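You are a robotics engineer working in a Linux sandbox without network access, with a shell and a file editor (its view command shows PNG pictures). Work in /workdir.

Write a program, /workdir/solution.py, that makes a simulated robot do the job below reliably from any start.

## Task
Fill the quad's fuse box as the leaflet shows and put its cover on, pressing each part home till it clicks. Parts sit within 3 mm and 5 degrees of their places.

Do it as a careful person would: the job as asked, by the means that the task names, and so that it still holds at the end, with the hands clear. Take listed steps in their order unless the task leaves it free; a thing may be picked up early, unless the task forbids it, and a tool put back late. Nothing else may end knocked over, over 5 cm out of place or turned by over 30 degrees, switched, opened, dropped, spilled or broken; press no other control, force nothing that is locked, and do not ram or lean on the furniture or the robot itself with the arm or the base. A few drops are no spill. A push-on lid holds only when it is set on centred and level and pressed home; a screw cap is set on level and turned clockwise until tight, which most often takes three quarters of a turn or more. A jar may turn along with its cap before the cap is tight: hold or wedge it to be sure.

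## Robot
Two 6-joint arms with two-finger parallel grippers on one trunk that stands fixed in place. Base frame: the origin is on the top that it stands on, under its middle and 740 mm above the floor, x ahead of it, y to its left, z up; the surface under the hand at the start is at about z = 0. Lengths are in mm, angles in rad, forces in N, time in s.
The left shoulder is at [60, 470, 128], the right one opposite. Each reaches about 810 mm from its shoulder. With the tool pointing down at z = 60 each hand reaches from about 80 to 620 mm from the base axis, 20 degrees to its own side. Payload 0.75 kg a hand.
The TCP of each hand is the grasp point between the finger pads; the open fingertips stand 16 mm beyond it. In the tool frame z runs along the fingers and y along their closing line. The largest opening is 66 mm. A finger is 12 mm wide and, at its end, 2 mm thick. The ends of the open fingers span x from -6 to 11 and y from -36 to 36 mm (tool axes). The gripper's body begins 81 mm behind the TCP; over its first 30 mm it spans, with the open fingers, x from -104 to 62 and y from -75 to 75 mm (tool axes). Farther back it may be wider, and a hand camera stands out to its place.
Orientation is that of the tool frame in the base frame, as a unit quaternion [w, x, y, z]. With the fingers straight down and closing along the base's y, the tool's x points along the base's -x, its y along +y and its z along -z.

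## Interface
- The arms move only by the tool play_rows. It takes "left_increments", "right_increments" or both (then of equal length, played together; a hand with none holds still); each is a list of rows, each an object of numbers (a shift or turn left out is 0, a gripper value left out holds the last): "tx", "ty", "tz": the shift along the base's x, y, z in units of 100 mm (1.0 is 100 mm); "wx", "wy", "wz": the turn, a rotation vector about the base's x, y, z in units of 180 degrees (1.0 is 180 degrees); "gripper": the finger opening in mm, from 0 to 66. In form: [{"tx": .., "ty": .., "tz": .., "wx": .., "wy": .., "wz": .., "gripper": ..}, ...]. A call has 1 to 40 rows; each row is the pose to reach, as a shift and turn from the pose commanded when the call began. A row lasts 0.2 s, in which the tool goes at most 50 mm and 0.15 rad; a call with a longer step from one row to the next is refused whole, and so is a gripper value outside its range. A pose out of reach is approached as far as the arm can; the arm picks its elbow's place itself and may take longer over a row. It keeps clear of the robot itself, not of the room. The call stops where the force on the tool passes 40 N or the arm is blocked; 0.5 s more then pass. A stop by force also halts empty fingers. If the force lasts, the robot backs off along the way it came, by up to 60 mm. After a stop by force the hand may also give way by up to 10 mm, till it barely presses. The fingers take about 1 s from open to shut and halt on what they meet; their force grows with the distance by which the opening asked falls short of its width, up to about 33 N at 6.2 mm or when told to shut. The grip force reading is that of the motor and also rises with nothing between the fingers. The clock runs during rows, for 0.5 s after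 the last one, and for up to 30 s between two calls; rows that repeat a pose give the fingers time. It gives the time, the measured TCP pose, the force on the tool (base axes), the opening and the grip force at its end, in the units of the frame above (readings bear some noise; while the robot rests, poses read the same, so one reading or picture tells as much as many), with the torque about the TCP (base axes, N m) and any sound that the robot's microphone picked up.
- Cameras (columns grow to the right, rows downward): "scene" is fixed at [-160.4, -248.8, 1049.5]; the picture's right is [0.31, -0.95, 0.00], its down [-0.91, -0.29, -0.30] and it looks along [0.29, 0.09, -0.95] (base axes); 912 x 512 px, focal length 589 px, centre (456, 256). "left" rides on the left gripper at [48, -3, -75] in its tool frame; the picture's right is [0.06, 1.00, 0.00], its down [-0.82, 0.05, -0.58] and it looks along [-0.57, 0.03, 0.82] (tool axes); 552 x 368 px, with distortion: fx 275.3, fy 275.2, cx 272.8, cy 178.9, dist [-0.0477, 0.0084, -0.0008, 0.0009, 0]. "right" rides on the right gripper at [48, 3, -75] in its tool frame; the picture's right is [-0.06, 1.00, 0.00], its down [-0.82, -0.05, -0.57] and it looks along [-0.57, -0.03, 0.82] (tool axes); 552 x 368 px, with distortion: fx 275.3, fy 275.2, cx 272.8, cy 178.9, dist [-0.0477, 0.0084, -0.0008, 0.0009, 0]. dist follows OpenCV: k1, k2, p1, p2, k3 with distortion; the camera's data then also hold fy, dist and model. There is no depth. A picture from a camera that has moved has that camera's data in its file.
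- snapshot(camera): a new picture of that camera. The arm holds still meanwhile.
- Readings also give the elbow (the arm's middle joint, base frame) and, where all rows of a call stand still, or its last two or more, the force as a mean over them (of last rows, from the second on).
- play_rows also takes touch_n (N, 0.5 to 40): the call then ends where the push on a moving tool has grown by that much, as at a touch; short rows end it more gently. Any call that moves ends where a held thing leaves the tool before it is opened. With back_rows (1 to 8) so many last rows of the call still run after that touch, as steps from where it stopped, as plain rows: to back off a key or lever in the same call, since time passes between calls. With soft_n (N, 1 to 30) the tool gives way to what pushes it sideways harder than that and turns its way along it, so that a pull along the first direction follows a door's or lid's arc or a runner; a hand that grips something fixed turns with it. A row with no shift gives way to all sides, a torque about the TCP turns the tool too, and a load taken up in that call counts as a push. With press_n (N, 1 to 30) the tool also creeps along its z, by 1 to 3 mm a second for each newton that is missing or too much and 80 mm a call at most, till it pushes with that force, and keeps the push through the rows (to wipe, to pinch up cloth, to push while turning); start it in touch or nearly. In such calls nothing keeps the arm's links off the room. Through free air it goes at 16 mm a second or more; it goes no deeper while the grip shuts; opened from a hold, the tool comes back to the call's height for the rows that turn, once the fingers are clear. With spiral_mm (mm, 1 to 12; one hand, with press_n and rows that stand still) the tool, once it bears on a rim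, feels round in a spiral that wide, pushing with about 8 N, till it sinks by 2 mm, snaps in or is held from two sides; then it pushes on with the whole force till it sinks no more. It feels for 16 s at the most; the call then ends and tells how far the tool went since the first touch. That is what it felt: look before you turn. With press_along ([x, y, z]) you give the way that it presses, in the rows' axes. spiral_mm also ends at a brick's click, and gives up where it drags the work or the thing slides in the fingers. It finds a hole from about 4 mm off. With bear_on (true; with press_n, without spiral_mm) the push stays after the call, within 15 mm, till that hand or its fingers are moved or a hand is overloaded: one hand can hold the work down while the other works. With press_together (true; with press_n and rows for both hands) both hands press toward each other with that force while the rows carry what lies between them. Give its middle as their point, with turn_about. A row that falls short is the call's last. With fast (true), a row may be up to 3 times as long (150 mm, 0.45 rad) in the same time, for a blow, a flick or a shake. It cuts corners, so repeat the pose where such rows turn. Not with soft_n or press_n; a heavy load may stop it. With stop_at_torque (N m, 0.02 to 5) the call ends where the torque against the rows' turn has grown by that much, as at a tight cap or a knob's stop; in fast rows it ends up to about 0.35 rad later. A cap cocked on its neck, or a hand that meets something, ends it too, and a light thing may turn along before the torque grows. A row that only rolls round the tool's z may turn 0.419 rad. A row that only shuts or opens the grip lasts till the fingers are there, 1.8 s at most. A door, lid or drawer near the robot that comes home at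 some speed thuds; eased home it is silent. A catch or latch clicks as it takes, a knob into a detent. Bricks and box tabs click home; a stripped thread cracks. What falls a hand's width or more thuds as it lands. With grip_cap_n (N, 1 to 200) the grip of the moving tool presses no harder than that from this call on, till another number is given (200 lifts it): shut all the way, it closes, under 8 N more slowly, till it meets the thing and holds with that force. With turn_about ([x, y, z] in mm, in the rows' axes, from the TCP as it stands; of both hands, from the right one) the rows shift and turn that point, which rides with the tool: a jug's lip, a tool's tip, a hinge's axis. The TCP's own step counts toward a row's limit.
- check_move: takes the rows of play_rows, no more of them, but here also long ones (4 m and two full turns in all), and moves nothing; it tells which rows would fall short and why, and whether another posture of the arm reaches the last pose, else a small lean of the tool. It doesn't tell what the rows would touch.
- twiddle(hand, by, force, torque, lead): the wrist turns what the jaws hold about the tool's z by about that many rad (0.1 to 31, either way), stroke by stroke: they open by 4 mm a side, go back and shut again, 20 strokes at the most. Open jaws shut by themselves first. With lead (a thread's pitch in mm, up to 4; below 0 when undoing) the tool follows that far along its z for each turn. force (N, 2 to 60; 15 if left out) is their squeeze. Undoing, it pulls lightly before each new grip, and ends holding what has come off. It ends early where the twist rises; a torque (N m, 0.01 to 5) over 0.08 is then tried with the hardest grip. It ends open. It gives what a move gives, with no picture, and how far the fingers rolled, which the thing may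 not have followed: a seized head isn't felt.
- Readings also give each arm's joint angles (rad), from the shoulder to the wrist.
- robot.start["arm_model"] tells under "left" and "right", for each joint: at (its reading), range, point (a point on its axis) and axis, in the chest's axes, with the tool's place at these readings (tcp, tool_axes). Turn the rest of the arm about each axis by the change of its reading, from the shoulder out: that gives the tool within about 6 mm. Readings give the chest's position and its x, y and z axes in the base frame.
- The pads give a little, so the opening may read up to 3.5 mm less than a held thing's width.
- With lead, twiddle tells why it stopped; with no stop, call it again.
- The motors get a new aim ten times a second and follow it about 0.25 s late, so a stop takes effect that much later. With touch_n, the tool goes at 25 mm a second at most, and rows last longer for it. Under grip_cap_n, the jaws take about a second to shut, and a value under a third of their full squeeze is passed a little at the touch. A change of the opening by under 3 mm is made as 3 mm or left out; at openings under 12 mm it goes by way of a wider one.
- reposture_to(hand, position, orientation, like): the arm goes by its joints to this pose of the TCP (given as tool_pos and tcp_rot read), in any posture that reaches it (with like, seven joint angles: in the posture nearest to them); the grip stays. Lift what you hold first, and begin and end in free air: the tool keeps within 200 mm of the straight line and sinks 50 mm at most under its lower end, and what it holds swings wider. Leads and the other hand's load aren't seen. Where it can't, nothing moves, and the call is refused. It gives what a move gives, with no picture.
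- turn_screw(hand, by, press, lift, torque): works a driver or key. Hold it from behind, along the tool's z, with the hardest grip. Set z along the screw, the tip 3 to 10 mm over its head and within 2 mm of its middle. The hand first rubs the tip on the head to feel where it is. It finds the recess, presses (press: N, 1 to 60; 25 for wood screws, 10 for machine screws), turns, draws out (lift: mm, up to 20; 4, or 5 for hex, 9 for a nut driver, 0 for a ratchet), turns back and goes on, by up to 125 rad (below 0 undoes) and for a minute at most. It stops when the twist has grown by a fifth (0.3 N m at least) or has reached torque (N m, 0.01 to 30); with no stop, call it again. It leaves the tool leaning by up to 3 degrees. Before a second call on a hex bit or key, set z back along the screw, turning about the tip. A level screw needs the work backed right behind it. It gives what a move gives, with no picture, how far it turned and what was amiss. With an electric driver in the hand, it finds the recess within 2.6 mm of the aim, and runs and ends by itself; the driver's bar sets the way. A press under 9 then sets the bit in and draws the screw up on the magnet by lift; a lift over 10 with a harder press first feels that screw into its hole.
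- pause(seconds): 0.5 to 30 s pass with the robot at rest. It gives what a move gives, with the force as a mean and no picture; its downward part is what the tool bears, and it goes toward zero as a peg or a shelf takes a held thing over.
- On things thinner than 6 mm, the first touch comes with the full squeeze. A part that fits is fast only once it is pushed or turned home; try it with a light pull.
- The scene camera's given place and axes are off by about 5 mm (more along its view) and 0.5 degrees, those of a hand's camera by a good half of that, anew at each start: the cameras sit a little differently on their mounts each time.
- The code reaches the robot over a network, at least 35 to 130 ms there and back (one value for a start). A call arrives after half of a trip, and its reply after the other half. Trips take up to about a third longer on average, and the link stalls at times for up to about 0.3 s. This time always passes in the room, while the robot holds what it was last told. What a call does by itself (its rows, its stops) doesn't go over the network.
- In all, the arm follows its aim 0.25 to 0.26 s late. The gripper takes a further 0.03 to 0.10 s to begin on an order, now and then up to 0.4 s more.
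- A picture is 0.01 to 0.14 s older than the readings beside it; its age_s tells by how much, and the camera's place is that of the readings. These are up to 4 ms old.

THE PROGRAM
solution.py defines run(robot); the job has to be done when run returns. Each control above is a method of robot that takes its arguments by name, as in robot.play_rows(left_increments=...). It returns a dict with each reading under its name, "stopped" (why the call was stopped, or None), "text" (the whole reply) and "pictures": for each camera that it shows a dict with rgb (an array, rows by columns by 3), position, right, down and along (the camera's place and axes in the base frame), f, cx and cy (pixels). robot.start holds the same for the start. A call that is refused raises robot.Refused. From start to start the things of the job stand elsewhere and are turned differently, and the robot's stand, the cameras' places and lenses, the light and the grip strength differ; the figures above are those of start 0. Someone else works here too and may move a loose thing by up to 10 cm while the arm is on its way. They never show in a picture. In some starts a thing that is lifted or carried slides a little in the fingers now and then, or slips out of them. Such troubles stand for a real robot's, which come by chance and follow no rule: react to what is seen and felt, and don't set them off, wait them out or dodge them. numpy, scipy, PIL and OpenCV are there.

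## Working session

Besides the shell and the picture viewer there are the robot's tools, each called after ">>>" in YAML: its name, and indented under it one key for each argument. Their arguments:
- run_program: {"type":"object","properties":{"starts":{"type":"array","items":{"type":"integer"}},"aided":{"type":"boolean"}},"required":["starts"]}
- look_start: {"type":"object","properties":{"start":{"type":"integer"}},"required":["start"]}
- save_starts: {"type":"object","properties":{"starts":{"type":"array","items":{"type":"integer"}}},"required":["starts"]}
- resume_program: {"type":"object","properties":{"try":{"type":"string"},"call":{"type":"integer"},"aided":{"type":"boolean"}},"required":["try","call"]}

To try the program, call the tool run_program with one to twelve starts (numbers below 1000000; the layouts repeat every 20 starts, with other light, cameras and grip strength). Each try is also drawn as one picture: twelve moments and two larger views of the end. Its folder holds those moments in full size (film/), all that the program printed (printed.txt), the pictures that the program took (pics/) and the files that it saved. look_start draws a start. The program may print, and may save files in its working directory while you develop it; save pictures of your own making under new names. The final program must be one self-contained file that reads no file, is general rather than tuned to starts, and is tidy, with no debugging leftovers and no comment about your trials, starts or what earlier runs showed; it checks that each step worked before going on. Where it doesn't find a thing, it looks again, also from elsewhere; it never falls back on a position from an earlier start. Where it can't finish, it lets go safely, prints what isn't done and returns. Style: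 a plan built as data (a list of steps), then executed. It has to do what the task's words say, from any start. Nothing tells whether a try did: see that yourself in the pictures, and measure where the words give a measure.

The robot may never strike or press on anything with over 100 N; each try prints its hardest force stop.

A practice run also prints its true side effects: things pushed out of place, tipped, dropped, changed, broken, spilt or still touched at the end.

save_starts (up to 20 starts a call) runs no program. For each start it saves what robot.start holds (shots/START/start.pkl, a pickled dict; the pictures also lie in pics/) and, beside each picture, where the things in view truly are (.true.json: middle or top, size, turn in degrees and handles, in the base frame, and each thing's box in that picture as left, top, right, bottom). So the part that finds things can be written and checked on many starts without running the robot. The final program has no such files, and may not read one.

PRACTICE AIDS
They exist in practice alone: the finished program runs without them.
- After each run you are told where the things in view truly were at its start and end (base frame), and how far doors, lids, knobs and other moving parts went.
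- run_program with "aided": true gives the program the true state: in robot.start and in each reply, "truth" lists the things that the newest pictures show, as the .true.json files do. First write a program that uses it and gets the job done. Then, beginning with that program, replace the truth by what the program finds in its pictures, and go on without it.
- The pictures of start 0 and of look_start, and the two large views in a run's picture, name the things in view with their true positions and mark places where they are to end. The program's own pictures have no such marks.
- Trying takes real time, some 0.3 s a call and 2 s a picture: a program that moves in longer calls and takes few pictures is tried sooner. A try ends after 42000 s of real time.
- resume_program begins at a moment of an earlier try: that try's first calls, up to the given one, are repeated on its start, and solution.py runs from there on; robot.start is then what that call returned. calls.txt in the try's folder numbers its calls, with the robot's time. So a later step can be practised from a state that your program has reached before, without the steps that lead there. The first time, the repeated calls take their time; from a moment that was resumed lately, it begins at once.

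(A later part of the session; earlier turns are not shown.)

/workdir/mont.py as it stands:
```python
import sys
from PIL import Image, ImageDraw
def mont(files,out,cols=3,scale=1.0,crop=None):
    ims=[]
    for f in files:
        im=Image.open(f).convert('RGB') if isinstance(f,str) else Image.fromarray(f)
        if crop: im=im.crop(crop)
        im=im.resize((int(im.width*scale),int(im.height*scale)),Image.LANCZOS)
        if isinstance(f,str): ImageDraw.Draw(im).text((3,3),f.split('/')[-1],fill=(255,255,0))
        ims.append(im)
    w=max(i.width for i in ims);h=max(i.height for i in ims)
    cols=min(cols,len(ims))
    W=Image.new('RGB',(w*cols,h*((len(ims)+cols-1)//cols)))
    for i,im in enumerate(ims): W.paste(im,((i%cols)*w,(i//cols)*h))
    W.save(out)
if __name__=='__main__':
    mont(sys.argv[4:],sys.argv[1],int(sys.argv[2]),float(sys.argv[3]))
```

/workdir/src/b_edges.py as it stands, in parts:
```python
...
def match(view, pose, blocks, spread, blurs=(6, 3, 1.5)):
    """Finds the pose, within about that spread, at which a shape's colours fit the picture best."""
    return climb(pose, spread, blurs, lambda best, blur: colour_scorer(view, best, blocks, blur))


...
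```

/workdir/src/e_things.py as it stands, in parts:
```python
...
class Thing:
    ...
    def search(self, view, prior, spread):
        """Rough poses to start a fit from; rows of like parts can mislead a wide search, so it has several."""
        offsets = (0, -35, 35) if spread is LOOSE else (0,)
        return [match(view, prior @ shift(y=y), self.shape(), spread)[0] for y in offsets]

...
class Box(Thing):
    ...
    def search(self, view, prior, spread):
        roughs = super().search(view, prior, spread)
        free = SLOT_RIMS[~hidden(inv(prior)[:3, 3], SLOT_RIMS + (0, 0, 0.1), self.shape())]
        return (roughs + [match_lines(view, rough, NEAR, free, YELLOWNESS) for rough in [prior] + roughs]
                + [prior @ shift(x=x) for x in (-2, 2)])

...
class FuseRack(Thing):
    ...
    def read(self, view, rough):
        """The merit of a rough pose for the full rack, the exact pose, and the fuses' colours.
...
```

```bash
cd /workdir && cat src/c_shapes.py
```

```text
# ---------------------------------------------------------------- the things' shapes

WOOD, TAN, STEEL, BLACK = (145, 122, 92), (168, 125, 72), (120, 115, 106), (66, 63, 61)
BRASS, PAPER, GLASS = (150, 122, 68), (215, 205, 190), (127, 123, 115)
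GREY, GOLD = (151, 149, 150), (135, 102, 40)
COLOURS = {"red": (184, 60, 57), "yellow": (232, 190, 60), "blue": (77, 105, 173),
           "orange": (245, 135, 65), "green": (78, 157, 85), "white": (240, 228, 205)}


def bench(x, y, z, colour=WOOD):
    return [block(x, y, (z - 0.1, z), colour, PAINT)]


# The box's frame lies in the middle of its top, with the label row on its -x side.
FUSE_WAYS = {"red": 71.0, "yellow": 53.0, "blue": 35.0, "orange": 17.0, "green": -1.0}
RELAY_WAYS = (-29.0, -63.0)
LEDGE, PLATE, BOX_HEIGHT, RACK_HEIGHT, COVER_HEIGHT = 18.0, 30.0, 33.0, 19.0, 46.5
RELAY_PINS = ((-7.95, 0, 4.6, 2.05), (0, 8.4, 4.6, 2.05), (0, -8.4, 4.6, 2.05), (8.55, 0, 2.05, 4.6))
SLOTS = np.array([(x, y, 5.4, 2.05) for y in FUSE_WAYS.values() for x in (-8.5, 8.5)]
                 + [(x, y + dy, a, b) for y in RELAY_WAYS for x, dy, a, b in RELAY_PINS])
SLOT_RIMS = np.concatenate([ring(a - 0.5, b - 0.5, 0, (2, 2), 0, x)[0] + (0, y, 0) for x, y, a, b in SLOTS])
BOX = ([block(22, 84, (-LEDGE, 0), BLACK, "foot"), block(24.8, 86.5, (-PLATE, -LEDGE), BLACK, "top side"),
        block((-47, 45.4), 107.4, (-BOX_HEIGHT, -PLATE), STEEL, PAINT)] + bench(62, 115, -BOX_HEIGHT)
       + [block((-41.7, -28), (y - 8, y + 8), (-PLATE, 0.1 - PLATE), COLOURS[name], "foot")
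          for name, y in FUSE_WAYS.items()]
       + [block((-39.8, -29.9), (y - 15.5, y + 15.5), (-PLATE, 0.1 - PLATE), PAPER, "foot") for y in RELAY_WAYS]
       + [block((x - a + rim, x + a - rim), (y - b + rim, y + b - rim), (0, 0.01 + rim / 100), colour, PAINT)
          for x, y, a, b in SLOTS for rim, colour in ((0, BRASS), (1.05, (45, 35, 20)))])


# A part's frame lies in the middle of its body's underside, so that it meets the way's when home.
def fuse(colour):
    return [block(14.55, 4.4, (18.9, 21.4), colour, "foot side"), block(14.4, 3.35, (0, 18.9), colour, "top")]


BLADES = [block((x - 4, x + 4), 0.4, (-12.7, 0), STEEL, "top") for x in (-8.5, 8.5)]
RELAY = [block(14, 14, (2.4, 25), GREY, "foot", 1.3), block(14, 14, (0, 2.4), BLACK, PAINT),
         block((-12.5, -8.9), 11.1, (25, 25.1), PAPER, PAINT)]
# The relay's white stripe and both borders of its black base, each with its lighter side to the right.
RELAY_LINES = join(ring(1.8, 11.1, 25, (2, 0.5), 0.9, -10.7),
                   *[line_points(np.array([-x * side, 14 * side, z]), np.array([x * side, 14 * side, z]), 2)
                     for side in (-1, 1) for x, z in ((12, 2.4), (-12, 0))])
# The ways in which a dropped relay rests, with the height of its frame; on its side its pins point along y.
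Rest = namedtuple("Rest", "blocks height standing")
ON_PINS = Rest(RELAY + bench(36, 36, -11), 11, True)
ON_RACK = Rest(RELAY + bench(24, 40, -11, TAN), 11 + RACK_HEIGHT, True)
ON_HEAD = Rest([block(14, 14, (0, 22.6), GREY, "top", 1.3), block(14, 14, (22.6, 25), BLACK, "foot side")]
               + [block((x - 1.2, x + 1.2), (y - 1.2, y + 1.2), (25, 36), GOLD, PAINT) for x, y, _, _ in RELAY_PINS]
               + bench(27, 27, 0), 0, False)
ON_SIDE = Rest([block(14, (-12.5, 10.1), (0, 28), GREY, "", 1.3), block(14, (10.1, 12.5), (0, 28), BLACK, PAINT),
                block(10, (12.5, 23.5), (8, 20), GOLD, PAINT)] + bench(27, 27, 0), 0, False)


def seated(body):
    """A part among others in the box: its top is lit and its sides lie in the shade."""
    low, high, colour, _, radius = body[0]
    dark = tuple(0.35 * np.array(colour) + 0.65 * np.array(BLACK))
    return [Block(low * (1, 1, 0), high, dark, "foot side", radius),
            Block(np.r_[low[:2], high[2]], high + (0, 0, 0.01), colour, PAINT)] + body[2:]


FUSE_RACK = [block(24, 116, (-RACK_HEIGHT, 0), TAN, "foot side")] + bench(48, 128, -RACK_HEIGHT)
RELAY_RACK = [block(24, 51, (-RACK_HEIGHT, 0), TAN, "foot side")] + bench(42, 66, -RACK_HEIGHT)
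FUSE_PLACES, RELAY_PLACES = (-100, -60, -20, 20, 60, 100), (-29, 29)
COVER = [block(25, 87, (0, COVER_HEIGHT), GLASS)]
CROWN, RIM = ring(25, 87, COVER_HEIGHT), ring(25.3, 88, 2)
BANDS = [block(x, y, (0, 4), None) for x, y in (((24.5, 25.3), 87), ((-25.3, -24.5), 87),
                                                (25, (86.5, 87.3)), (25, (-87.3, -86.5)))]
# The ways in which a fallen cover rests: its own frame from one under it, its width and height that way,
# the height at which to hold it, and the width between the pads, into which a bare rim sinks.
Lie = namedtuple("Lie", "frame width height pad gripped")
ON_RIM = Lie(np.eye(4), 50, COVER_HEIGHT, 31, 50)
ON_WALL = Lie(shift(COVER_HEIGHT / 2, 0, 25) @ turn("y", -90), COVER_HEIGHT, 50, 38, 44.5)
ON_CROWN = Lie(shift(z=COVER_HEIGHT) @ turn("y", 180), 50, COVER_HEIGHT, 25, 50)
# How it may come to rest on the box: how far along it, how high over its top and how steeply.
PERCHES = [(y, z, degrees) for y in range(-90, 91, 30) for z, degrees in ((5, 17), (5, -17), (20, 0))] + [(0, -12, 0)]

# The middle between the fingertips' ends, in the tool's frame.
TIP = shift(3.65, 0, 16.2)
DOWN = frame(np.diag([-1.0, 1.0, -1.0]))


def finger_outline(side, opening):
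    """Tip corners and a far point on each long edge of a finger, in the frame of the tips."""
    points = np.array([(11.05, 14.7, -30.2), (4.95, 1.9, 0), (4.95, -0.1, 0), (-4.95, -0.1, 0), (-15.75, 2.9, -30.2)])
    points[:, 1] = side * (points[:, 1] + opening / 2)
    return points


def clearance(tips, opening, pose, blocks):
    """How near the open fingers, which grow stouter toward the hand, come to the blocks of a thing at that pose."""
    points = [(x, side * (opening / 2 + y), -up) for side in (-1, 1) for up in range(0, 51, 10)
              for x in (-5 - 0.36 * up, 0, 5 + 0.2 * up) for y in (0, 2 + 0.42 * up)]
    points = place(inv(pose) @ tips, points)
    return min(np.maximum(b.low - points, points - b.high).max(1).min() for b in blocks)


def finger_mask(view, tips, opening, grow=3):
    mask = np.zeros((view.height, view.width), np.float32)
    for side in (-1, 1):
        outer, a, b, c, inner = finger_outline(side, opening)
        line = np.array([a + 1.6 * (outer - a), outer, (a + outer) / 2, a, b, c, inner, c + 1.8 * (inner - c)])
        pixels = view.project(tips, line)
        edge = 0 if side < 0 else view.width
        corners = np.r_[pixels, [(pixels[-1, 0], view.height), (edge, view.height), (edge, pixels[0, 1])]]
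        cv2.fillPoly(mask, [np.round(corners).astype(np.int32)], 1.0)
    return cv2.dilate(mask, np.ones((2 * grow + 1, 2 * grow + 1), np.uint8))


def find_fingers(view, guess, opening):
    """The frame of the fingertips as this camera sees it, and how well it fits."""
    lines, signs = [], []
    for side in (-1, 1):
        outer, a, b, c, inner = finger_outline(side, opening)
        for start, end, sign in ((b, c, 1), (a, outer, -1), (c, inner, 1)):
            lines.append(line_points(start, start + 0.9 * (end - start), 2.0, 1.2))
            signs += [sign * side] * len(lines[-1][0])
    edges = join(*lines)
    outward = 2 * edge_frames(view, guess, *edges)[2] * np.array(signs)[:, None]
    light = np.log(cv2.GaussianBlur(view.rgb.mean(2), (0, 0), 1.2) + 10)
    offsets = grid_of((11, 0.8), (8, 0.8), (13, 1))
    pixels = view.project(guess, edges[0] + offsets[:, None])
    score = np.minimum(sample(light, pixels + outward) - sample(light, pixels - outward), 0.5).sum(1)
    pose = guess @ shift(*offsets[score.argmax()])
    for reach in (4, 2):
        marks = edge_marks(view, pose, edges, reach, floor=2.5)
        pose, misfit = fit_pose(view, pose, marks, guess, [6, 6, 6, 0.003, 0.003, 0.003], reach / 3)
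    return pose, support(marks, misfit, 0.7)


def slot_marks(view, pose, reach, blocks):
    """Finds the brass rim of each free slot near the place where the box's pose puts it."""
    light = view.rgb[..., 0] * 0.7 + view.rgb[..., 1] * 0.3
    eye, found = inv(pose)[:3, 3], []

    def window(half):
        return np.stack(np.meshgrid(np.arange(-half[0], half[0] + 0.1, 0.5),
                                    np.arange(-half[1], half[1] + 0.1, 0.5)), -1)

    def patch(local, size, soft):
        return np.prod(special.erf((size - local) / soft) + special.erf((size + local) / soft), -1) / 4

    for x, y, a, b in SLOTS:
        corners = np.array([(x + i * (a + 0.8), y + j * (b + 0.8), 0) for i in (-1, 0, 1) for j in (-1, 1)])
        if hidden(eye, corners, blocks).any() or sample(view.mask, view.project(pose, corners)).max() > 0.5:
            continue
        centre, along_x, along_y = view.project(pose, [(x, y, 0), (x + 1, y, 0), (x, y + 1, 0)])
        stretch = np.c_[along_x - centre, along_y - centre]
        half = np.ceil(np.abs(stretch) @ [a + 1.3, b + 1.3] + 1).astype(int)
        if not view.inside(np.array([centre - half, centre + half])).all() or abs(np.linalg.det(stretch)) < 0.3:
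            continue
        back = np.linalg.inv(stretch)
        local, soft, size = window(half) @ back.T, 1.06 * np.linalg.norm(back, axis=1), np.array([a, b])
        template = (patch(local, size, soft) - 1.65 * patch(local, size - 1.05, soft)).astype(np.float32)
        score = cv2.matchTemplate(sample(light, centre + window(half + reach)), template, cv2.TM_CCOEFF_NORMED)
        i, j = np.add(np.unravel_index(score[1:-1, 1:-1].argmax(), np.subtract(score.shape, 2)), 1)
        top = np.array([j + vertex(*score[i, j - 1:j + 2]), i + vertex(*score[i - 1:i + 2, j])])
        found.append((x, y, 0, *(centre + top / 2 - reach), 6 * score[i, j] ** 4 * (score[i, j] > 0.6)))
    found = np.repeat(np.array(found).reshape(-1, 6), 2, 0)
    return found[:, :3], found[:, 3:5], np.tile(np.eye(2), (len(found) // 2, 1)), found[:, 5]


def track(view, pose, prior, spread, blocks, slots=False):
    """Fits a shape's edges to a picture, from a pose that is a few pixels off. Gives their support too."""
    for reach in (5, 3, 2):
        marks = edge_marks(view, pose, block_edges(view, pose, blocks, 2.2), reach)
        if slots:
            marks = join(marks, slot_marks(view, pose, reach, blocks))
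        pose, misfit = fit_pose(view, pose, marks, prior, spread, reach / 3)
    return pose, support(marks, misfit)


def track_part(view, pose, prior, spread, blocks):
    """Fits a fuse or a relay in the fingers; a relay's own markings count double, as no background spoils them."""
    for reach in (5, 3, 2):
        marks = edge_marks(view, pose, block_edges(view, pose, blocks, 2.2), reach)
        if blocks[0] is RELAY[0]:
            shown = ~hidden(inv(pose)[:3, 3], RELAY_LINES[0], blocks)
            lines = edge_marks(view, pose, [column[shown] for column in RELAY_LINES], reach, 8, "rise")
            marks = join(marks, lines, lines)
        pose, misfit = fit_pose(view, pose, marks, prior, spread, reach / 3)
    return pose, closeness(marks, misfit)


def tint(view, colour):
    """For each pixel, from 0 to 1, how well it has the hue of that strong colour."""
    seen, wanted = tones(view.rgb)[..., 1:] @ (1, 1j), tones(colour)[1:] @ (1, 1j)
    ratio = seen / wanted
    return (np.clip((ratio.real - 0.4) / 0.35, 0, 1) * np.exp(-(np.angle(ratio) / 0.45) ** 4)).astype(np.float32)


def outlined(view, pose, blocks, tinted):
    """How well, up to 1, a shape's outline has its own colour just inside and another just outside."""
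    here, _, normal, _ = edge_frames(view, pose, *block_edges(view, pose, blocks, 1.5))
    sides = here + np.array([-2.5, 2.5])[:, None, None] * normal
    inward = np.diff(sample(shade(view, pose, blocks, 0), sides), axis=0)[0]
    keep = (np.abs(inward) > 0.8) & (sample(view.mask, sides).max(0) < 0.5)
    return float((inward * np.diff(sample(tinted, sides), axis=0)[0])[keep].sum() / max(keep.sum(), 1))


def find_held(view, prior, tips, body, extras):
    """Finds a fuse or relay that may have slid, or tipped about the pads. Gives the fit's merit too."""
    narrow, wide = (0.5, 1.5, 1.5, 0.04, 0.005, 0.005), (1, 6, 6, 0.12, 0.012, 0.012)
    tinted = None if body is RELAY else tint(view, body[0].colour)
    pad = place(inv(prior) @ tips, (0, 0, -7))

    def fit(start, spread):
        pose, merit = track_part(view, start, prior, spread, body + extras)
        if tinted is not None:
            merit = (merit + outlined(view, pose, body, tinted)) / 2
        return merit + 0.04 * (spread is narrow) - 0.25 * abs(untwist(inv(prior) @ pose)[3]), merit, pose

    fits = [fit(prior, narrow)]
    for reach, enough in ((1, 0.78), (2, 0.64), (3, 0.55)):
        if max(one[1] for one in fits) < enough:
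            offsets = grid_of((2 * reach, 2), (3 * reach, 3), (7 * reach, 7))
            for y, z, degrees in offsets[np.abs(offsets / (2, 3, 7)).max(1) == reach]:
                fits.append(fit(prior @ shift(*(pad + (0, y, z))) @ turn("x", degrees) @ shift(*-pad), wide))
    return max(fits, key=lambda one: one[0])[:0:-1]


def striped(view, pose, plain_at=(-5, 10.7)):
    """Whether the relay's white stripe, which marks its key, stands out from these other places on its top."""
    spots = grid_of((1, 1), (8, 1), (0, 1)) + np.array([[(x, 0, 25)] for x in (-10.7, *plain_at)])
    pixels = view.project(pose, spots)
    stripe, *others = np.median(sample(view.rgb, pixels), (1, 2))
    even = min(others) > max(max(others) / 1.2, np.median(view.rgb[view.mask < 0.5]) / 2)
    return even and stripe > 1.15 * max(others) and sample(view.mask, pixels).mean(1).max() < 0.25


def fit_stray(view, pose, prior, spread, rest):
    """Fits a dropped relay, all of which has to show. Gives the merit too, which is above zero for a true fit."""
    pose, share = track(view, pose, prior, spread, rest.blocks)
    pixels = view.project(pose, block_edges(view, pose, rest.blocks, 2)[0])
    shown = view.inside(pixels) & (sample(view.mask, pixels) < 0.5)
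    if shown.sum() <= 0.8 * len(shown):
        return pose, -1.0
    grey = outlined(view, pose, rest.blocks[:2], greyness(view, view.wood))
    merit = share + 2 * fitness(view, pose, rest.blocks) + 0.5 * grey
    if rest.standing:
        pose = track_part(view, pose, prior, spread, RELAY)[0]
    return pose, merit - (2.3 if rest is ON_SIDE else 2.15)


def find_strays(view):
    """What may be dropped relays in a picture, best first: the merit, the way of resting and the pose of each."""
    view, found, spread = view.against(bench_tones(view)), [], (6, 6, 10, 0.05, 0.05, 0.3)
    rays = view.rays(np.stack(np.meshgrid(np.arange(view.width), np.arange(view.height)), -1)) @ view.pose[:3, :3].T
    view = view.without((np.hypot(rays[..., 0], rays[..., 1]) > -1.5 * rays[..., 2]).astype(np.float32))
    for rest, turns in ((ON_SIDE, 360), (ON_HEAD, 90), (ON_PINS, 90), (ON_RACK, 180)):
        for pose in sweep(view, rest.blocks, rest.height, range(0, turns, 18), 5):
            rough = match(view, pose, rest.blocks, spread, (4, 2, 1.2))[0]
            starts = [rough @ turn("z", degrees) for degrees in QUARTERS]
            fits = [fit_stray(view, start, start, spread, rest) for start in starts]
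            fits = [(merit, rest, fine) for fine, merit in fits
                    if merit > -0.1 and (not rest.standing or striped(view, fine))]
            found += sorted(fits, key=lambda one: one[0])[-1:]
    return sorted(found, key=lambda one: -one[0])


def glare(view):
    """A mask of the spots where the clear cover mirrors a lamp."""
    light = view.rgb.min(2)
    return cv2.dilate((light > max(205, 1.7 * np.median(light))).astype(np.float32), np.ones((9, 9), np.uint8))


def match_rim(view, pose, spread):
    """Poses within about that spread that put the cover's red rim on thin red lines; the rim leaves its roll open."""
    best = match_lines(view, pose, spread, RIM[0], REDNESS)
    return [best @ turn("y", degrees) for degrees in (0, -2, 2, -4, 4, -6, 6)]


def track_cover(view, pose, prior, spread, rim=True):
    """Fits the cover by its top's edges and its rim; the support is that of the worse of the two."""
    view = view.without(glare(view))
    for reach in (5, 4, 2.5):
        sets = [edge_marks(view, pose, CROWN, reach, 1.8)] + [edge_marks(view, pose, RIM, reach, 0.6, "red")] * rim
        pose, misfit = fit_pose(view, pose, join(*sets), prior, spread, reach / 3)
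    return pose, min(map(support, sets, np.split(misfit, [len(sets[0][0])])))


def find_held_cover(view, prior):
    """Finds the cover in the fingers, where it may have slid down. Gives the fit's merit too."""
    pose, merit = track_cover(view, prior, prior, (0.5, 1.5, 1.5, 0.04, 0.005, 0.005))
    fits, wide = [(merit + 0.04, pose)], (2, 6, 6, 0.12, 0.04, 0.012)
    for slide in (0, 7, 14):
        if slide == 0 or max(one[0] for one in fits) < 0.9:
            starts = match_rim(view, prior @ shift(z=-slide), wide)
            fits += [track_cover(view, start, prior, wide)[::-1] for start in starts]
    return max(fits, key=lambda one: one[0])[::-1]


def rimmed(view, pose):
    """How well, up to 1, the red in and round the cover is just what its rim would show."""
    dim = hidden(inv(pose)[:3, 3], np.array([(b.low + b.high) / 2 for b in BANDS]) - (0, 0, 2), COVER)
    wanted = np.max([shade(view, pose, [band], 0) * (1 - 0.65 * behind) for band, behind in zip(BANDS, dim)], 0)
    near = (shade(view, pose, COVER, 25) > 0) & (view.mask < 0.5)
    if not wanted[near].any():
        return 0.0
    both = [cv2.GaussianBlur(wanted, (0, 0), 1.7)[near], ridges(view, REDNESS, 17)[near]]
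    return float(np.corrcoef(np.sqrt(both))[0, 1])


def plausible(view, pose, lie, wood):
    """Up to 1, how far the cover's upper face is greyer than the bench, and a rim that lies bare is bright."""
    face = shade(view, pose, [block(lie.width / 2 - 3, 84, (lie.height, lie.height), None)], 0) * (1 - view.mask)
    grey = (greyness(view, wood) * face).sum() / max(face.sum(), 1)
    pixels = view.project(pose @ lie.frame, RIM[0])
    red = sample(ridges(view, REDNESS, 17), pixels)[view.inside(pixels) & (sample(view.mask, pixels) < 0.5)]
    bright = 1 if lie is ON_RIM else np.percentile(np.r_[red, 0], 75) / np.median(view.rgb) / 0.18
    return min(1, grey / 0.8, bright)


def fit_fallen(view, pose, prior, spread, lie, wood):
    """Fits the cover as it rests that way, by its outline and its rim. Gives the merit too, up to 1."""
    view, pose, prior = view.without(glare(view)), pose @ lie.frame, prior @ lie.frame
    for reach in (5, 4, 2.5):
        sets = [edge_marks(view, pose, block_edges(view, pose, [COVER[0]._replace(skip="foot")], 3), reach, 1.8),
                edge_marks(view, pose, RIM, reach, 0.6, "red")]
        pose, _ = fit_pose(view, pose, join(*sets), prior, spread, reach / 3)
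    outline, rim = (misfits(view, pose, marks) for marks in sets)
    edged = (support(sets[0], outline) * len(outline) + 8) / (len(outline) + 10)
    merit = (edged + closeness(sets[1], rim / 1.5) + 2 * rimmed(view, pose)) / 4
    pose = pose @ inv(lie.frame)
    return pose, merit * min(1, np.sqrt(len(rim) / 100)) * plausible(view, pose, lie, wood)


def find_fallen(view, box, wood):
    """The best fit of a fallen cover in a picture, on the bench or on the box: its merit, way of resting and pose."""
    shape, found = COVER + bench(40, 102, 0), [(0.0, None, None)]
    starts = [(box @ shift(y=y, z=z) @ turn("x", degrees), ON_RIM) for y, z, degrees in PERCHES]
    starts = [start for start in starts if view.inside(view.project(start[0], (0, 0, 0)))]
    for rough in sweep(view, shape, 0, range(-90, 90, 10)):
        for pose in deepened(match(view, rough, shape, (6, 6, 6, 0.04, 0.04, 0.08), (5, 2.5))[0], 15):
            starts += [(pose, ON_RIM), (pose, ON_CROWN), (pose, ON_WALL), (pose @ turn("z", 180), ON_WALL)]
    for rough, lie in starts:
        rough = match_lines(view, rough, (6, 15, 6, 0.04, 0.04, 0.06), place(lie.frame, RIM[0]), REDNESS)
        pose, merit = fit_fallen(view, rough, rough, (4, 8, 8, 0.04, 0.1, 0.04), lie, wood)
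        if lie is not ON_RIM or (np.abs((inv(box) @ pose)[:3, 3] - (0, 0, 5)) > (40, 140, 30)).any():
            merit -= max(0, abs((view.pose @ pose)[2, 3]) - 12) / 120 + max(0, tilt(view.pose @ pose) - 8) / 100
        found.append((merit, lie, pose))
    return max(found, key=lambda one: one[0])


def through_cover(view, pose):
    """The picture of what lies under the cover, with its haze taken out."""
    clear = view.without(np.maximum(glare(view), 1 - shade(view, pose, [block(20, 84, (46, COVER_HEIGHT), None)], 0)))
    haze = np.median(view.rgb[clear.mask < 0.5], 0) if clear.mask.min() < 0.5 else 0
    clear.rgb = np.clip((view.rgb - haze) * 2.5 + 0.8 * haze, 0, 255).astype(np.float32)
    return clear


def read_colours(view, pose):
    """Tells which fuse stands at each place of the rack, and how far the worst is from its colour."""
    spots = grid_of((9, 1.5), (2, 1), (0, 1)) + np.array([(0, y, 21.4) for y in FUSE_PLACES])[:, None]
    pixels = view.project(pose, spots)
    if not view.inside(pixels).all() or sample(view.mask, pixels).max() > 0.5:
        return None, np.inf
    seen, known = tones(np.median(sample(view.rgb, pixels), 1)), tones(list(COLOURS.values()))
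    cost = (((seen - seen.mean(0))[:, None] - (known - known.mean(0))) ** 2).sum(2)
    places, names = optimize.linear_sum_assignment(cost)
    return {FUSE_PLACES[i]: list(COLOURS)[j] for i, j in zip(places, names)}, np.sqrt(cost[places, names].max())


def shade(view, pose, blocks, grow=2):
    """A mask of what these blocks cover."""
    mask = np.zeros((view.height, view.width), np.float32)
    for low, high, *_ in blocks:
        pixels = view.project(pose, list(itertools.product(*zip(low, high))))
        cv2.fillConvexPoly(mask, cv2.convexHull(np.round(pixels).astype(np.int32)), 1.0)
    return cv2.dilate(mask, np.ones((2 * grow + 1, 2 * grow + 1), np.uint8))
```

```bash
cd /workdir && R=runs/076_start1200 && python mont.py v/a.png 3 1 $R/d248_feel.jpg $R/d260_feel.jpg $R/d260_see.jpg $R/d285_feel.jpg $R/d304_feel.jpg $R/d347_see.jpg $R/d353_feel.jpg $R/d395_feel.jpg $R/d474_feel.jpg; python -c "
from PIL import Image; print(Image.open('v/a.png').size, Image.open('$R/d248_feel.jpg').size)"
```

```text
(3312, 2208) (1104, 736)
```

View /workdir/v/a.png

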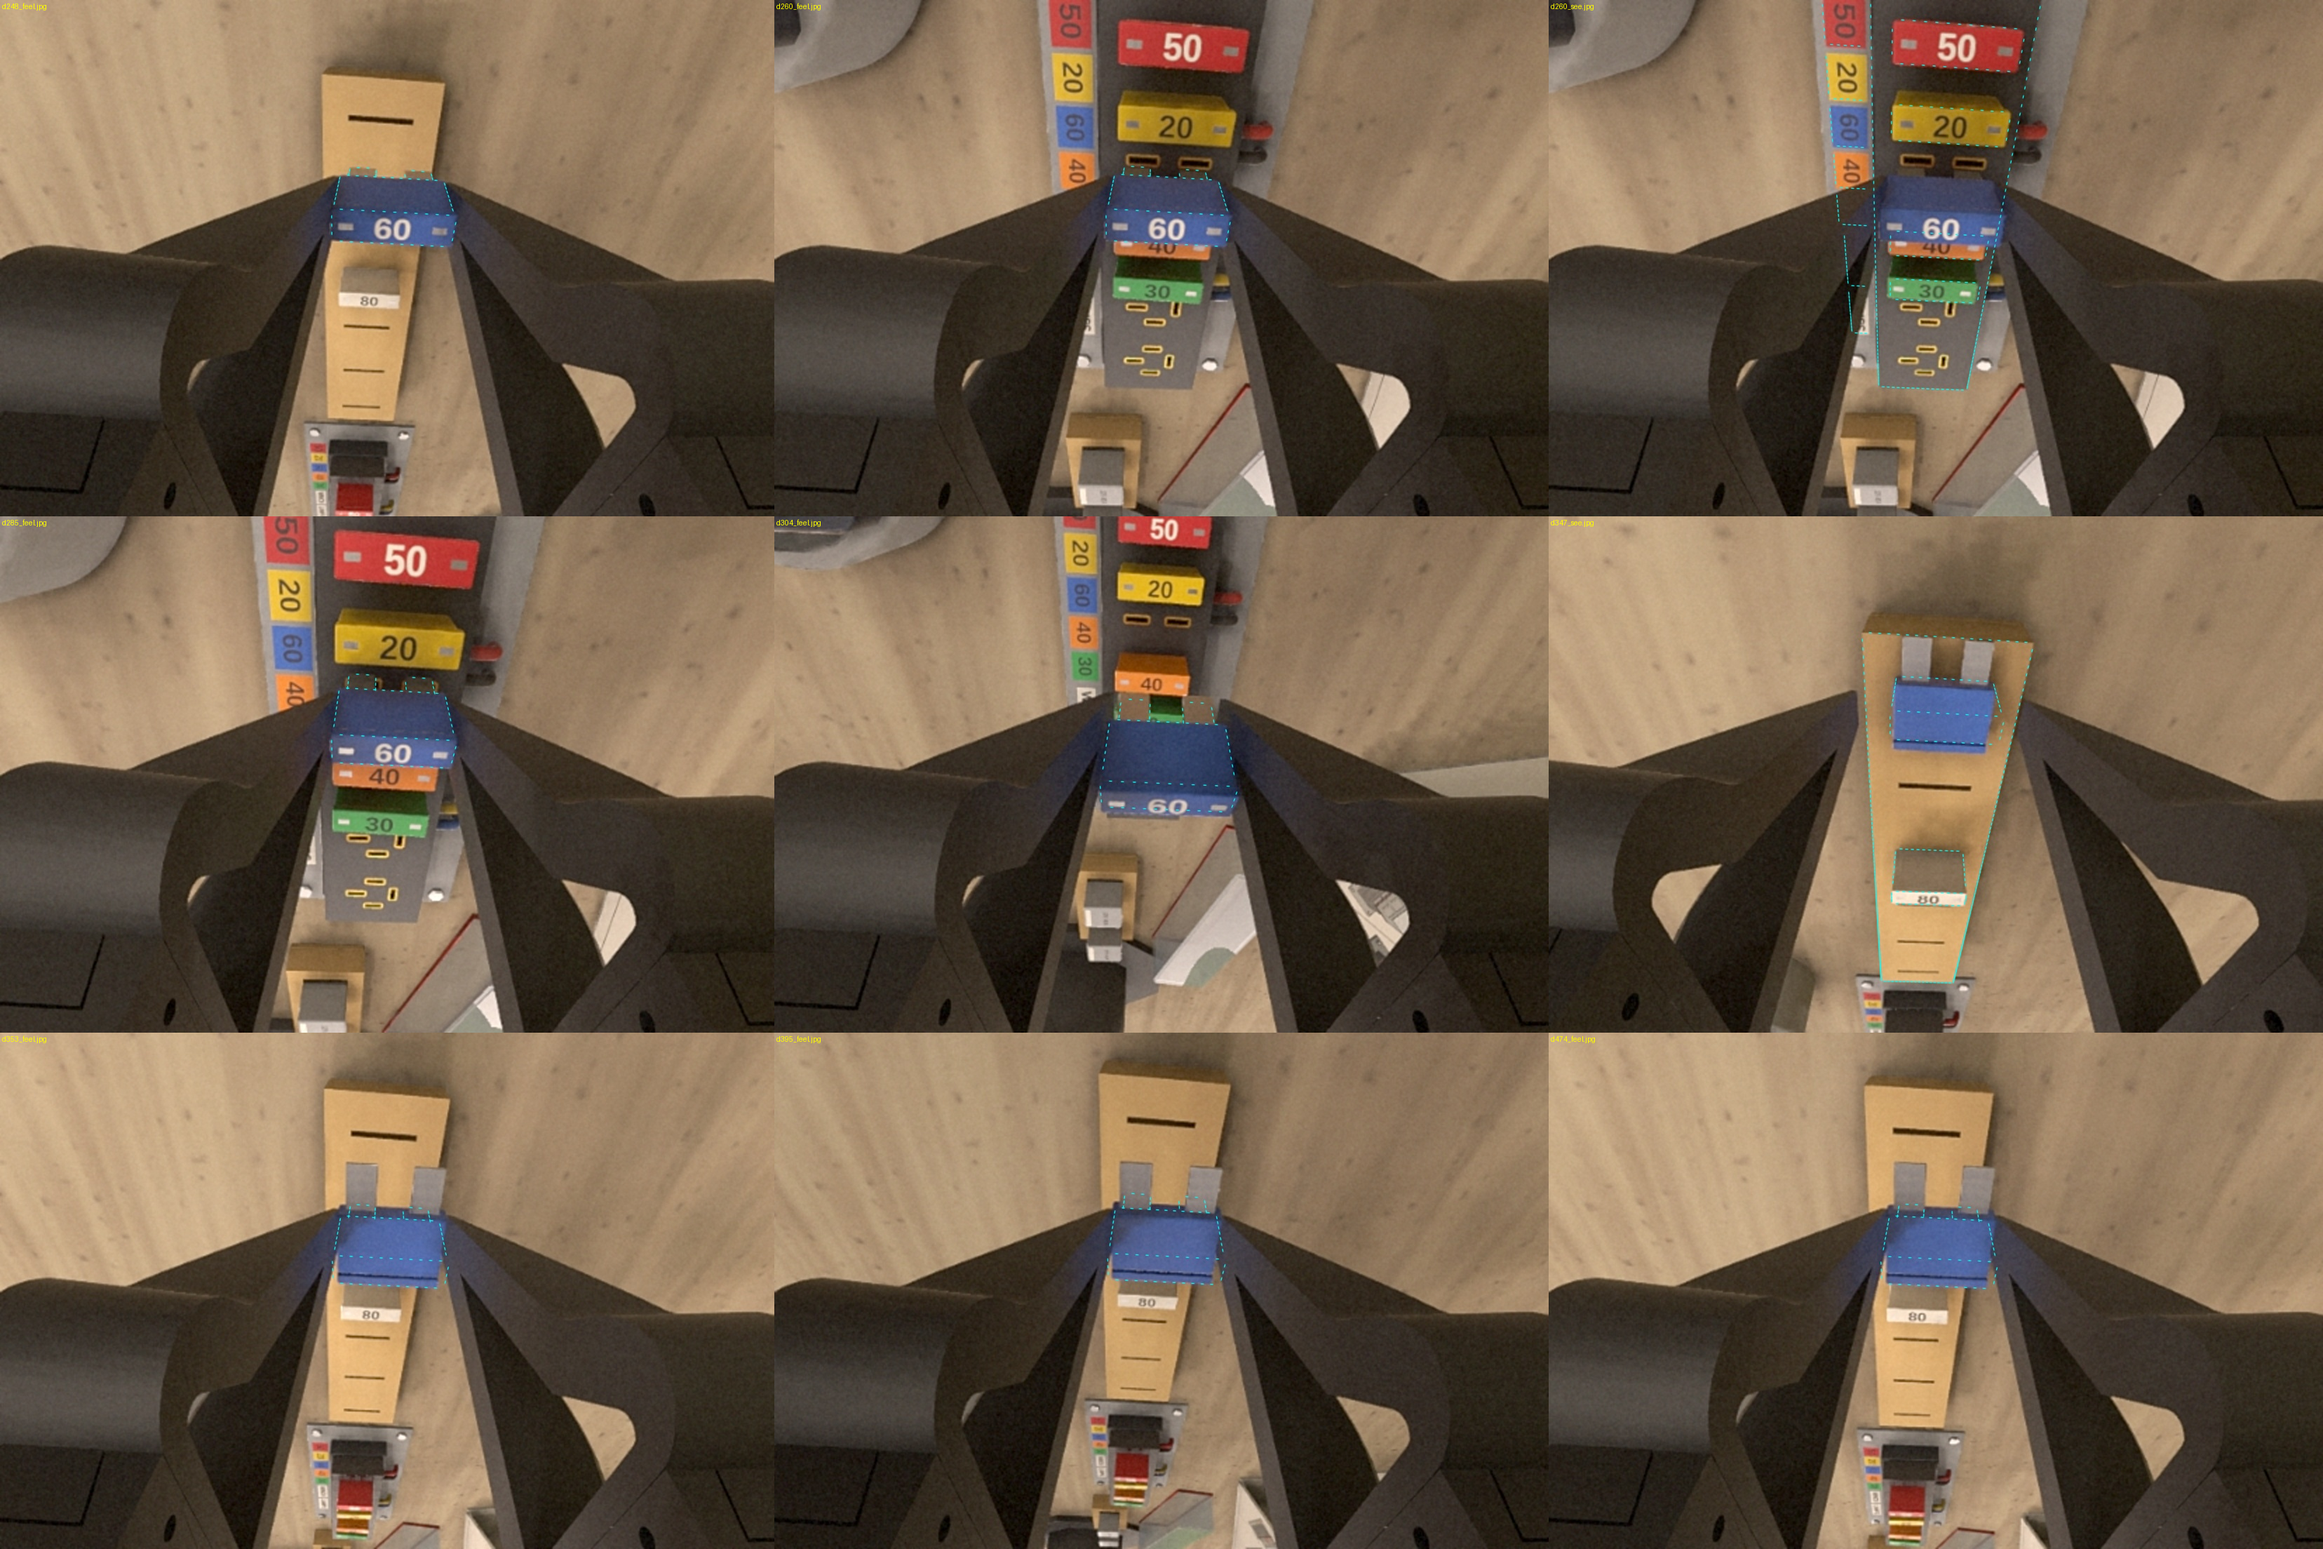

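```bash
cd /workdir && cat > st1.py <<'E'
import glob,re,sys
import numpy as np
rows=[]
for f in sorted(glob.glob('runs/0[2-9][0-9]_start*/notes.txt')):
    if int(f[5:8])<27: continue
    L=open(f).read().split('\n')
    for i,l in enumerate(L):
        m=re.match(r'(\d+) feel (\w+ (?:fuse|relay)) s ([\d.]+) (S )?\[(.*?)\]',l)
        if not m or i==0 or ' sink ' not in L[i-1]: continue
        v=np.array(m.group(5).split(),float)
        # previous feel
        pv=None
        for j in range(i-1,-1,-1):
            m2=re.match(r'(\d+) feel (\w+ (?:fuse|relay)) s ([\d.]+) (S )?\[(.*?)\]',L[j])
            if m2: pv=np.array(m2.group(5).split(),float); break
        out='?';fmax=0;n=0;hl=None
        for j in range(i+1,len(L)):
            if ' sink ' in L[j]:
                n+=1
                mm=re.findall(r'\[(.*?)\]',L[j]); fmax=max(fmax,float(mm[-1].split()[2])); hl=float(re.search(r' h (-?[\d.]+)',L[j]).group(1))
                if 'snap' in L[j]: out='snap'; break
            elif ' fault ' in L[j]: out=L[j].split('fault ')[1]; break
        h0=float(re.search(r' h (-?[\d.]+)',L[i-1]).group(1))
        rows.append((f[5:18],int(m.group(1)),m.group(2),float(m.group(3)),v-pv if pv is not None else v,out,fmax,h0,hl))
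print(len(rows))
for kind in ('fuse','relay'):
    R=[r for r in rows if kind in r[2]]
    print(kind,len(R))
    ok=[r for r in R if r[5]=='snap']
    a=np.array([abs(r[4][3]) for r in ok]); z=np.array([r[4][2] for r in ok])
    print(' ok',len(ok),'tip pct',np.percentile(a,[50,90,97,99,100]).round(1),'z',np.percentile(z,[0,1,50,99,100]).round(1),'F',np.percentile([r[6] for r in ok],[10,50,90,99,100]),'hl',np.percentile([r[8] for r in ok],[0,1,10,50,90,99,100]))
    for r in R:
        if r[5]!='snap' or abs(r[4][3])>4: print('  ',r[0],r[1],r[2],r[3],r[4].round(1),r[5],r[6],r[7],r[8])
E
python st1.py; sed -n 1,209p src/e_things.py
```

```text
594
fuse 388
 ok 382 tip pct [1.3 2.7 3.2 3.8 6. ] z [-4.1 -1.   0.1  1.7  4.2] F [13. 43. 46. 48. 49.] hl [-5.2   -2.5   -1.4   -0.4    0.6    1.719  3.5  ]
   028_start1026 281 blue fuse 0.83 [ 0.  -0.2  0.8 -4.5 -0.4  0.1] snap 18.0 4.6 -1.9
   031_start1008 217 orange fuse 0.68 [ 0.  -0.4  0.7 -4.   0.   0. ] it doesn't click 50.0 8.7 -6.6
   032_start1003 223 orange fuse 0.73 [ 0.   1.3 -0.3  5.8  0.1  0. ] snap 44.0 5.5 -1.9
   032_start1005 117 red fuse 0.85 [ 0.  -0.6 -0.1 -3.5  0.1  0. ] it came out of its seat again 50.0 7.7 11.3
   032_start1008 57 yellow fuse 0.7 [ 0.1 -0.4  0.2 -2.8  0.  -0.1] it came out of its seat again 50.0 7.9 11.6
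   032_start1042 177 green fuse 0.83 [ 0.  -1.2  0.  -4.4  0.1  0.1] snap 46.0 8.5 -0.1
   038_start1148 296 orange fuse 0.82 [-0.   0.   0.1 -0.1  0.1  0.1] it came out of its seat again 54.0 2.4 23.7
   076_start1200 285 blue fuse 0.56 [-0.1  1.5  1.1  8.1  0.5 -0.2] it doesn't click 26.0 8.4 -4.7
   076_start1204 164 green fuse 0.69 [ 0.1 -0.5  1.1 -3.7  0.   0. ] it came out of its seat again 4.0 8.7 12.9
   076_start1208 211 orange fuse 0.74 [ 0.   1.3  0.2  6.   0.  -0.1] snap 18.0 7.9 0.2
relay 206
 ok 204 tip pct [0.1 0.6 0.9 0.9 4.3] z [-1.3 -0.5  0.   0.5  1. ] F [20. 46. 47. 48. 48.] hl [-3.    -2.    -0.7    0.1    0.8    1.497  2.2  ]
   027_start1038 96 lamps relay 0.74 [ 0.  -0.1  0.   0.   0.   0. ] it doesn't click 51.0 6.8 5.8
   030_start1025 199 lamps relay 0.71 [-0.1  0.1  0.   0.4  0.   0.1] it doesn't click 46.0 6.7 1.5
   032_start1054 558 lamps relay 0.59 [-0.1  0.5  0.2  4.3 -0.4 -0.3] snap 46.0 6.5 1.5


# ---------------------------------------------------------------- the things on the bench

# How far a pose may be off, in mm and rad.
LOOSE, NEAR = (18, 18, 12, 0.06, 0.06, 0.08), (4, 4, 4, 0.03, 0.03, 0.03)
AGAIN, CLOSE = (2.5, 2.5, 2.5, 0.012, 0.012, 0.012), (1, 1, 1, 0.006, 0.006, 0.006)


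class Thing:
    """Something that stands on the bench, the parts that it bears, and its pose as each hand saw it."""

    # The headings to look for it at, the most that it may seem to lean, and the fingers' pace near it.
    turns, steepest, approach = range(-90, 90, 10), 10, 15

    def __init__(self, name, blocks, height, parts=()):
        self.name, self.blocks, self.height, self.parts = name, blocks, height, dict(parts)
        self.guess, self.poses = None, {}

    def shape(self, parts=None):
        return self.blocks + [b for y, body in (parts or self.parts).items() for b in moved(body, y=y)]

    def pose(self, hand):
        return self.poses.get(hand.side, self.guess)

    def appraise(self, view, pose):
        """Improves a rough pose in a picture from afar, and scores it."""
        return match(view, pose, self.shape(), (6, 6, 6, 0.04, 0.04, 0.08), (5, 2.5))

    def confirm(self, view, pose):
        """Checks, in a picture from near by, what the fit leaves open."""

    def doubt(self):
        """Expects less of the thing's looks, after it wasn't recognised."""

    def search(self, view, prior, spread):
        """Rough poses to start a fit from; rows of like parts can mislead a wide search, so it has several."""
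        offsets = (0, -35, 35) if spread is LOOSE else (0,)
        return [match(view, prior @ shift(y=y), self.shape(), spread)[0] for y in offsets]

    def fit(self, view, pose, prior, spread):
        """The exact pose in a picture from near by, and its merit, which is above zero for a true fit."""
        pose, share = track(view, pose, prior, spread, self.shape())
        return pose, self.merit(share, fitness(view, pose, self.shape()))

    @staticmethod
    def merit(share, like):
        return share + like if share > 0.58 and like > 0.55 else -1.0


class Box(Thing):
    turns = range(-180, 180, 12)

    def search(self, view, prior, spread):
        roughs = super().search(view, prior, spread)
        free = SLOT_RIMS[~hidden(inv(prior)[:3, 3], SLOT_RIMS + (0, 0, 0.1), self.shape())]
        return (roughs + [match_lines(view, rough, NEAR, free, YELLOWNESS) for rough in [prior] + roughs]
                + [prior @ shift(x=x) for x in (-2, 2)])

    def fit(self, view, pose, prior, spread):
        """Where free slots should show, they have to; if they do, they make up for a top that is pale with sheen."""
        pose, share = track(view, pose, prior, spread, self.shape(), slots=True)
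        slots = slot_marks(view, pose, 2, self.shape())[3]
        found = ((slots > 0).sum() + 2) / (len(slots) + 4)
        merit = self.merit(share, fitness(view, pose, self.shape()) + max(0, found - 0.6))
        return pose, merit + found if found > 0.3 else -1.0

    def veiled(self):
        """The box as it shows through the cover: only by the parts in it."""
        thing = Thing(self.name, [BOX[0]._replace(skip=PAINT)], self.height, self.parts)
        thing.guess, thing.poses = self.guess, self.poses
        return thing


class FuseRack(Thing):
    colours = None

    def appraise(self, view, pose):
        pose, score = super().appraise(view, pose)
        colours = None if self.colours else read_colours(view, pose)[0]
        if colours:
            score = max(score, fitness(view, pose, self.shape(self.fuses(colours))))
        return pose, score

    @staticmethod
    def fuses(colours):
        return {y: fuse(COLOURS[name]) for y, name in colours.items()}

    def read(self, view, rough):
        """The merit of a rough pose for the full rack, the exact pose, and the fuses' colours.

        The picture has to reach past both ends, or the row could be counted from the wrong fuse.
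        """
        colours, doubt = read_colours(view, rough)
        if colours is None or not view.inside(view.project(rough, [(0, -140, 21), (0, 140, 21)])).all():
            return -1.0, rough, None
        shape = self.shape(self.fuses(colours))
        pose, share = track(view, rough, rough, LOOSE, shape)
        return 2 * share + fitness(view, pose, shape) - doubt, pose, colours

    def place_of(self, part):
        return next(y for y, name in self.colours.items() if name == part.colour)


class RelayRack(Thing):
    def place_of(self, part):
        return max(self.parts or RELAY_PLACES)

    def confirm(self, view, pose):
        """The rack looks the same from both ends; the relay's stripe tells which way round it is."""
        if striped(view, pose @ shift(y=max(self.parts)) @ turn("z", 180), plain_at=[10.7]):
            self.guess, self.poses = self.guess @ turn("z", 180), {}
            self.parts = {-y: body for y, body in self.parts.items()}
            raise Stuck("it stands the other way round")

    def doubt(self):
        """A relay that slips may fall back onto its place, so anything may show there."""
        self.blocks = RELAY_RACK + [block(18, (y - 20, y + 20), (0, 36), None, PAINT)
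                                    for y in RELAY_PLACES if y not in self.parts]


class Stray(Thing):
    """A dropped relay, and the picture in which it was found."""

    steepest, approach = 25, 4

    def __init__(self, hand, view, rest, pose):
        super().__init__("dropped relay", rest.blocks, rest.height)
        self.rest, self.wood = rest, bench_tones(view)
        self.view = view.without(shade(view, pose, solid(rest.blocks), 3))
        self.guess = self.poses[hand.side] = view.pose @ pose

    def search(self, view, prior, spread):
        return [match(view.against(self.wood), prior, self.blocks, spread, (4, 2, 1.2))[0]]

    def fit(self, view, pose, prior, spread):
        """Once it is known, it need not stand out as well from what lies round it."""
        pose, merit = fit_stray(view.against(self.wood), pose, prior, spread, self.rest)
        return pose, merit + 0.45

    def holds(self):
        """Ways to take it from above: the pads' frame on it, its width there, and how far askew they meet it."""
        low, high = bounds(solid(self.blocks))
        for degrees, skew in itertools.product(QUARTERS, (0, -25, 25)):
            axis = degrees % 180 // 90
            middle = np.eye(2)[axis] * (low + high)[axis] / 2
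            yield shift(*middle, 14) @ turn("z", degrees + skew), (high - low)[axis], abs(skew)


class Cover(Thing):
    def place_of(self, part):
        return 0

    def appraise(self, view, pose):
        """Much on the bench is as grey as the cover, so its red rim and its top's edges have to show too."""
        pose, score = super().appraise(view, pose)
        if score < 0.45:
            return pose, score
        scores = []
        for y in (0, -30, 30):
            rough = match_lines(view, pose @ shift(y=y), (5, 15, 8, 0.04, 0.03, 0.06), RIM[0], REDNESS)
            fine = track_cover(view, rough, rough, (4, 8, 8, 0.04, 0.04, 0.04))[0]
            rim, crown = edge_marks(view, fine, RIM, 2, 0.6, "red"), edge_marks(view, fine, CROWN, 2, 1.8)
            lines = [closeness(marks, misfits(view, fine, marks) / 1.5) for marks in (rim, rim, crown)]
            shown = min(1, np.sqrt(len(rim[0]) / 100))
            scores.append((fine, 0.06 + shown * np.mean(lines + [fitness(view, fine, self.shape())])))
        return max(scores, key=lambda one: one[1])

    def search(self, view, prior, spread):
        roughs = super().search(view, prior, spread) if spread is LOOSE else [prior]
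        return [pose for rough in roughs for pose in match_rim(view, rough, (4, 8, 6, 0.07, 0.02, 0.03))]

    def fit(self, view, pose, prior, spread):
        pose, share = track_cover(view, pose, prior, spread)
        return pose, share if share > 0.7 else -1.0


class FallenCover(Thing):
    """The cover after a fall; its frame lies under it, whichever way up it rests."""

    approach = 8

    def __init__(self, hand, lie, pose, wood):
        super().__init__("fallen cover", [block(lie.width / 2, 87, (0, lie.height), GLASS)], 0)
        self.lie, self.wood, self.steepest = lie, wood, tilt(pose) + 10
        self.guess = self.poses[hand.side] = pose

    def search(self, view, prior, spread):
        rim = place(self.lie.frame, RIM[0])
        roughs = [match_lines(view, pose, (4, 8, 4, 0.05, 0.02, 0.03), rim, REDNESS) for pose in deepened(prior, 10)]
        return [rough @ turn("y", degrees) for rough in roughs for degrees in (0, -4, 4)]

    def fit(self, view, pose, prior, spread):
        """On a wall its rim shows edge on, which tells little of its roll."""
        if self.lie is ON_WALL:
            spread = (*spread[:4], 0.002, spread[5])
        pose, merit = fit_fallen(view, pose, prior, spread, self.lie, self.wood)
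        return pose, merit - 0.4


# prongs: how far a part goes into its seat; entry: how far in it surely has found the way;
# pad: the height on it at which the fingers hold it; opening: how wide they come down over it, from hover;
# lean: the tool's best lean for seeing it; extras: what shows of it once it is lifted;
# leeway: how much more than its width a good grip may measure.
Kind = namedtuple("Kind", "source prongs entry width pad opening hover lean extras leeway", defaults=[1.5])
FUSE_KIND = Kind("fuses", prongs=12.7, entry=4, width=29, pad=13, opening=44, hover=60, lean=0, extras=BLADES)
RELAY_KIND = Kind("relays", prongs=11, entry=4, width=27.5, pad=12, opening=42, hover=60, lean=14, extras=[])
COVER_KIND = Kind("cover", prongs=LEDGE, entry=7, width=50, pad=31, opening=66, hover=90, lean=0, extras=[])
Part = namedtuple("Part", "name kind colour body seat")
```

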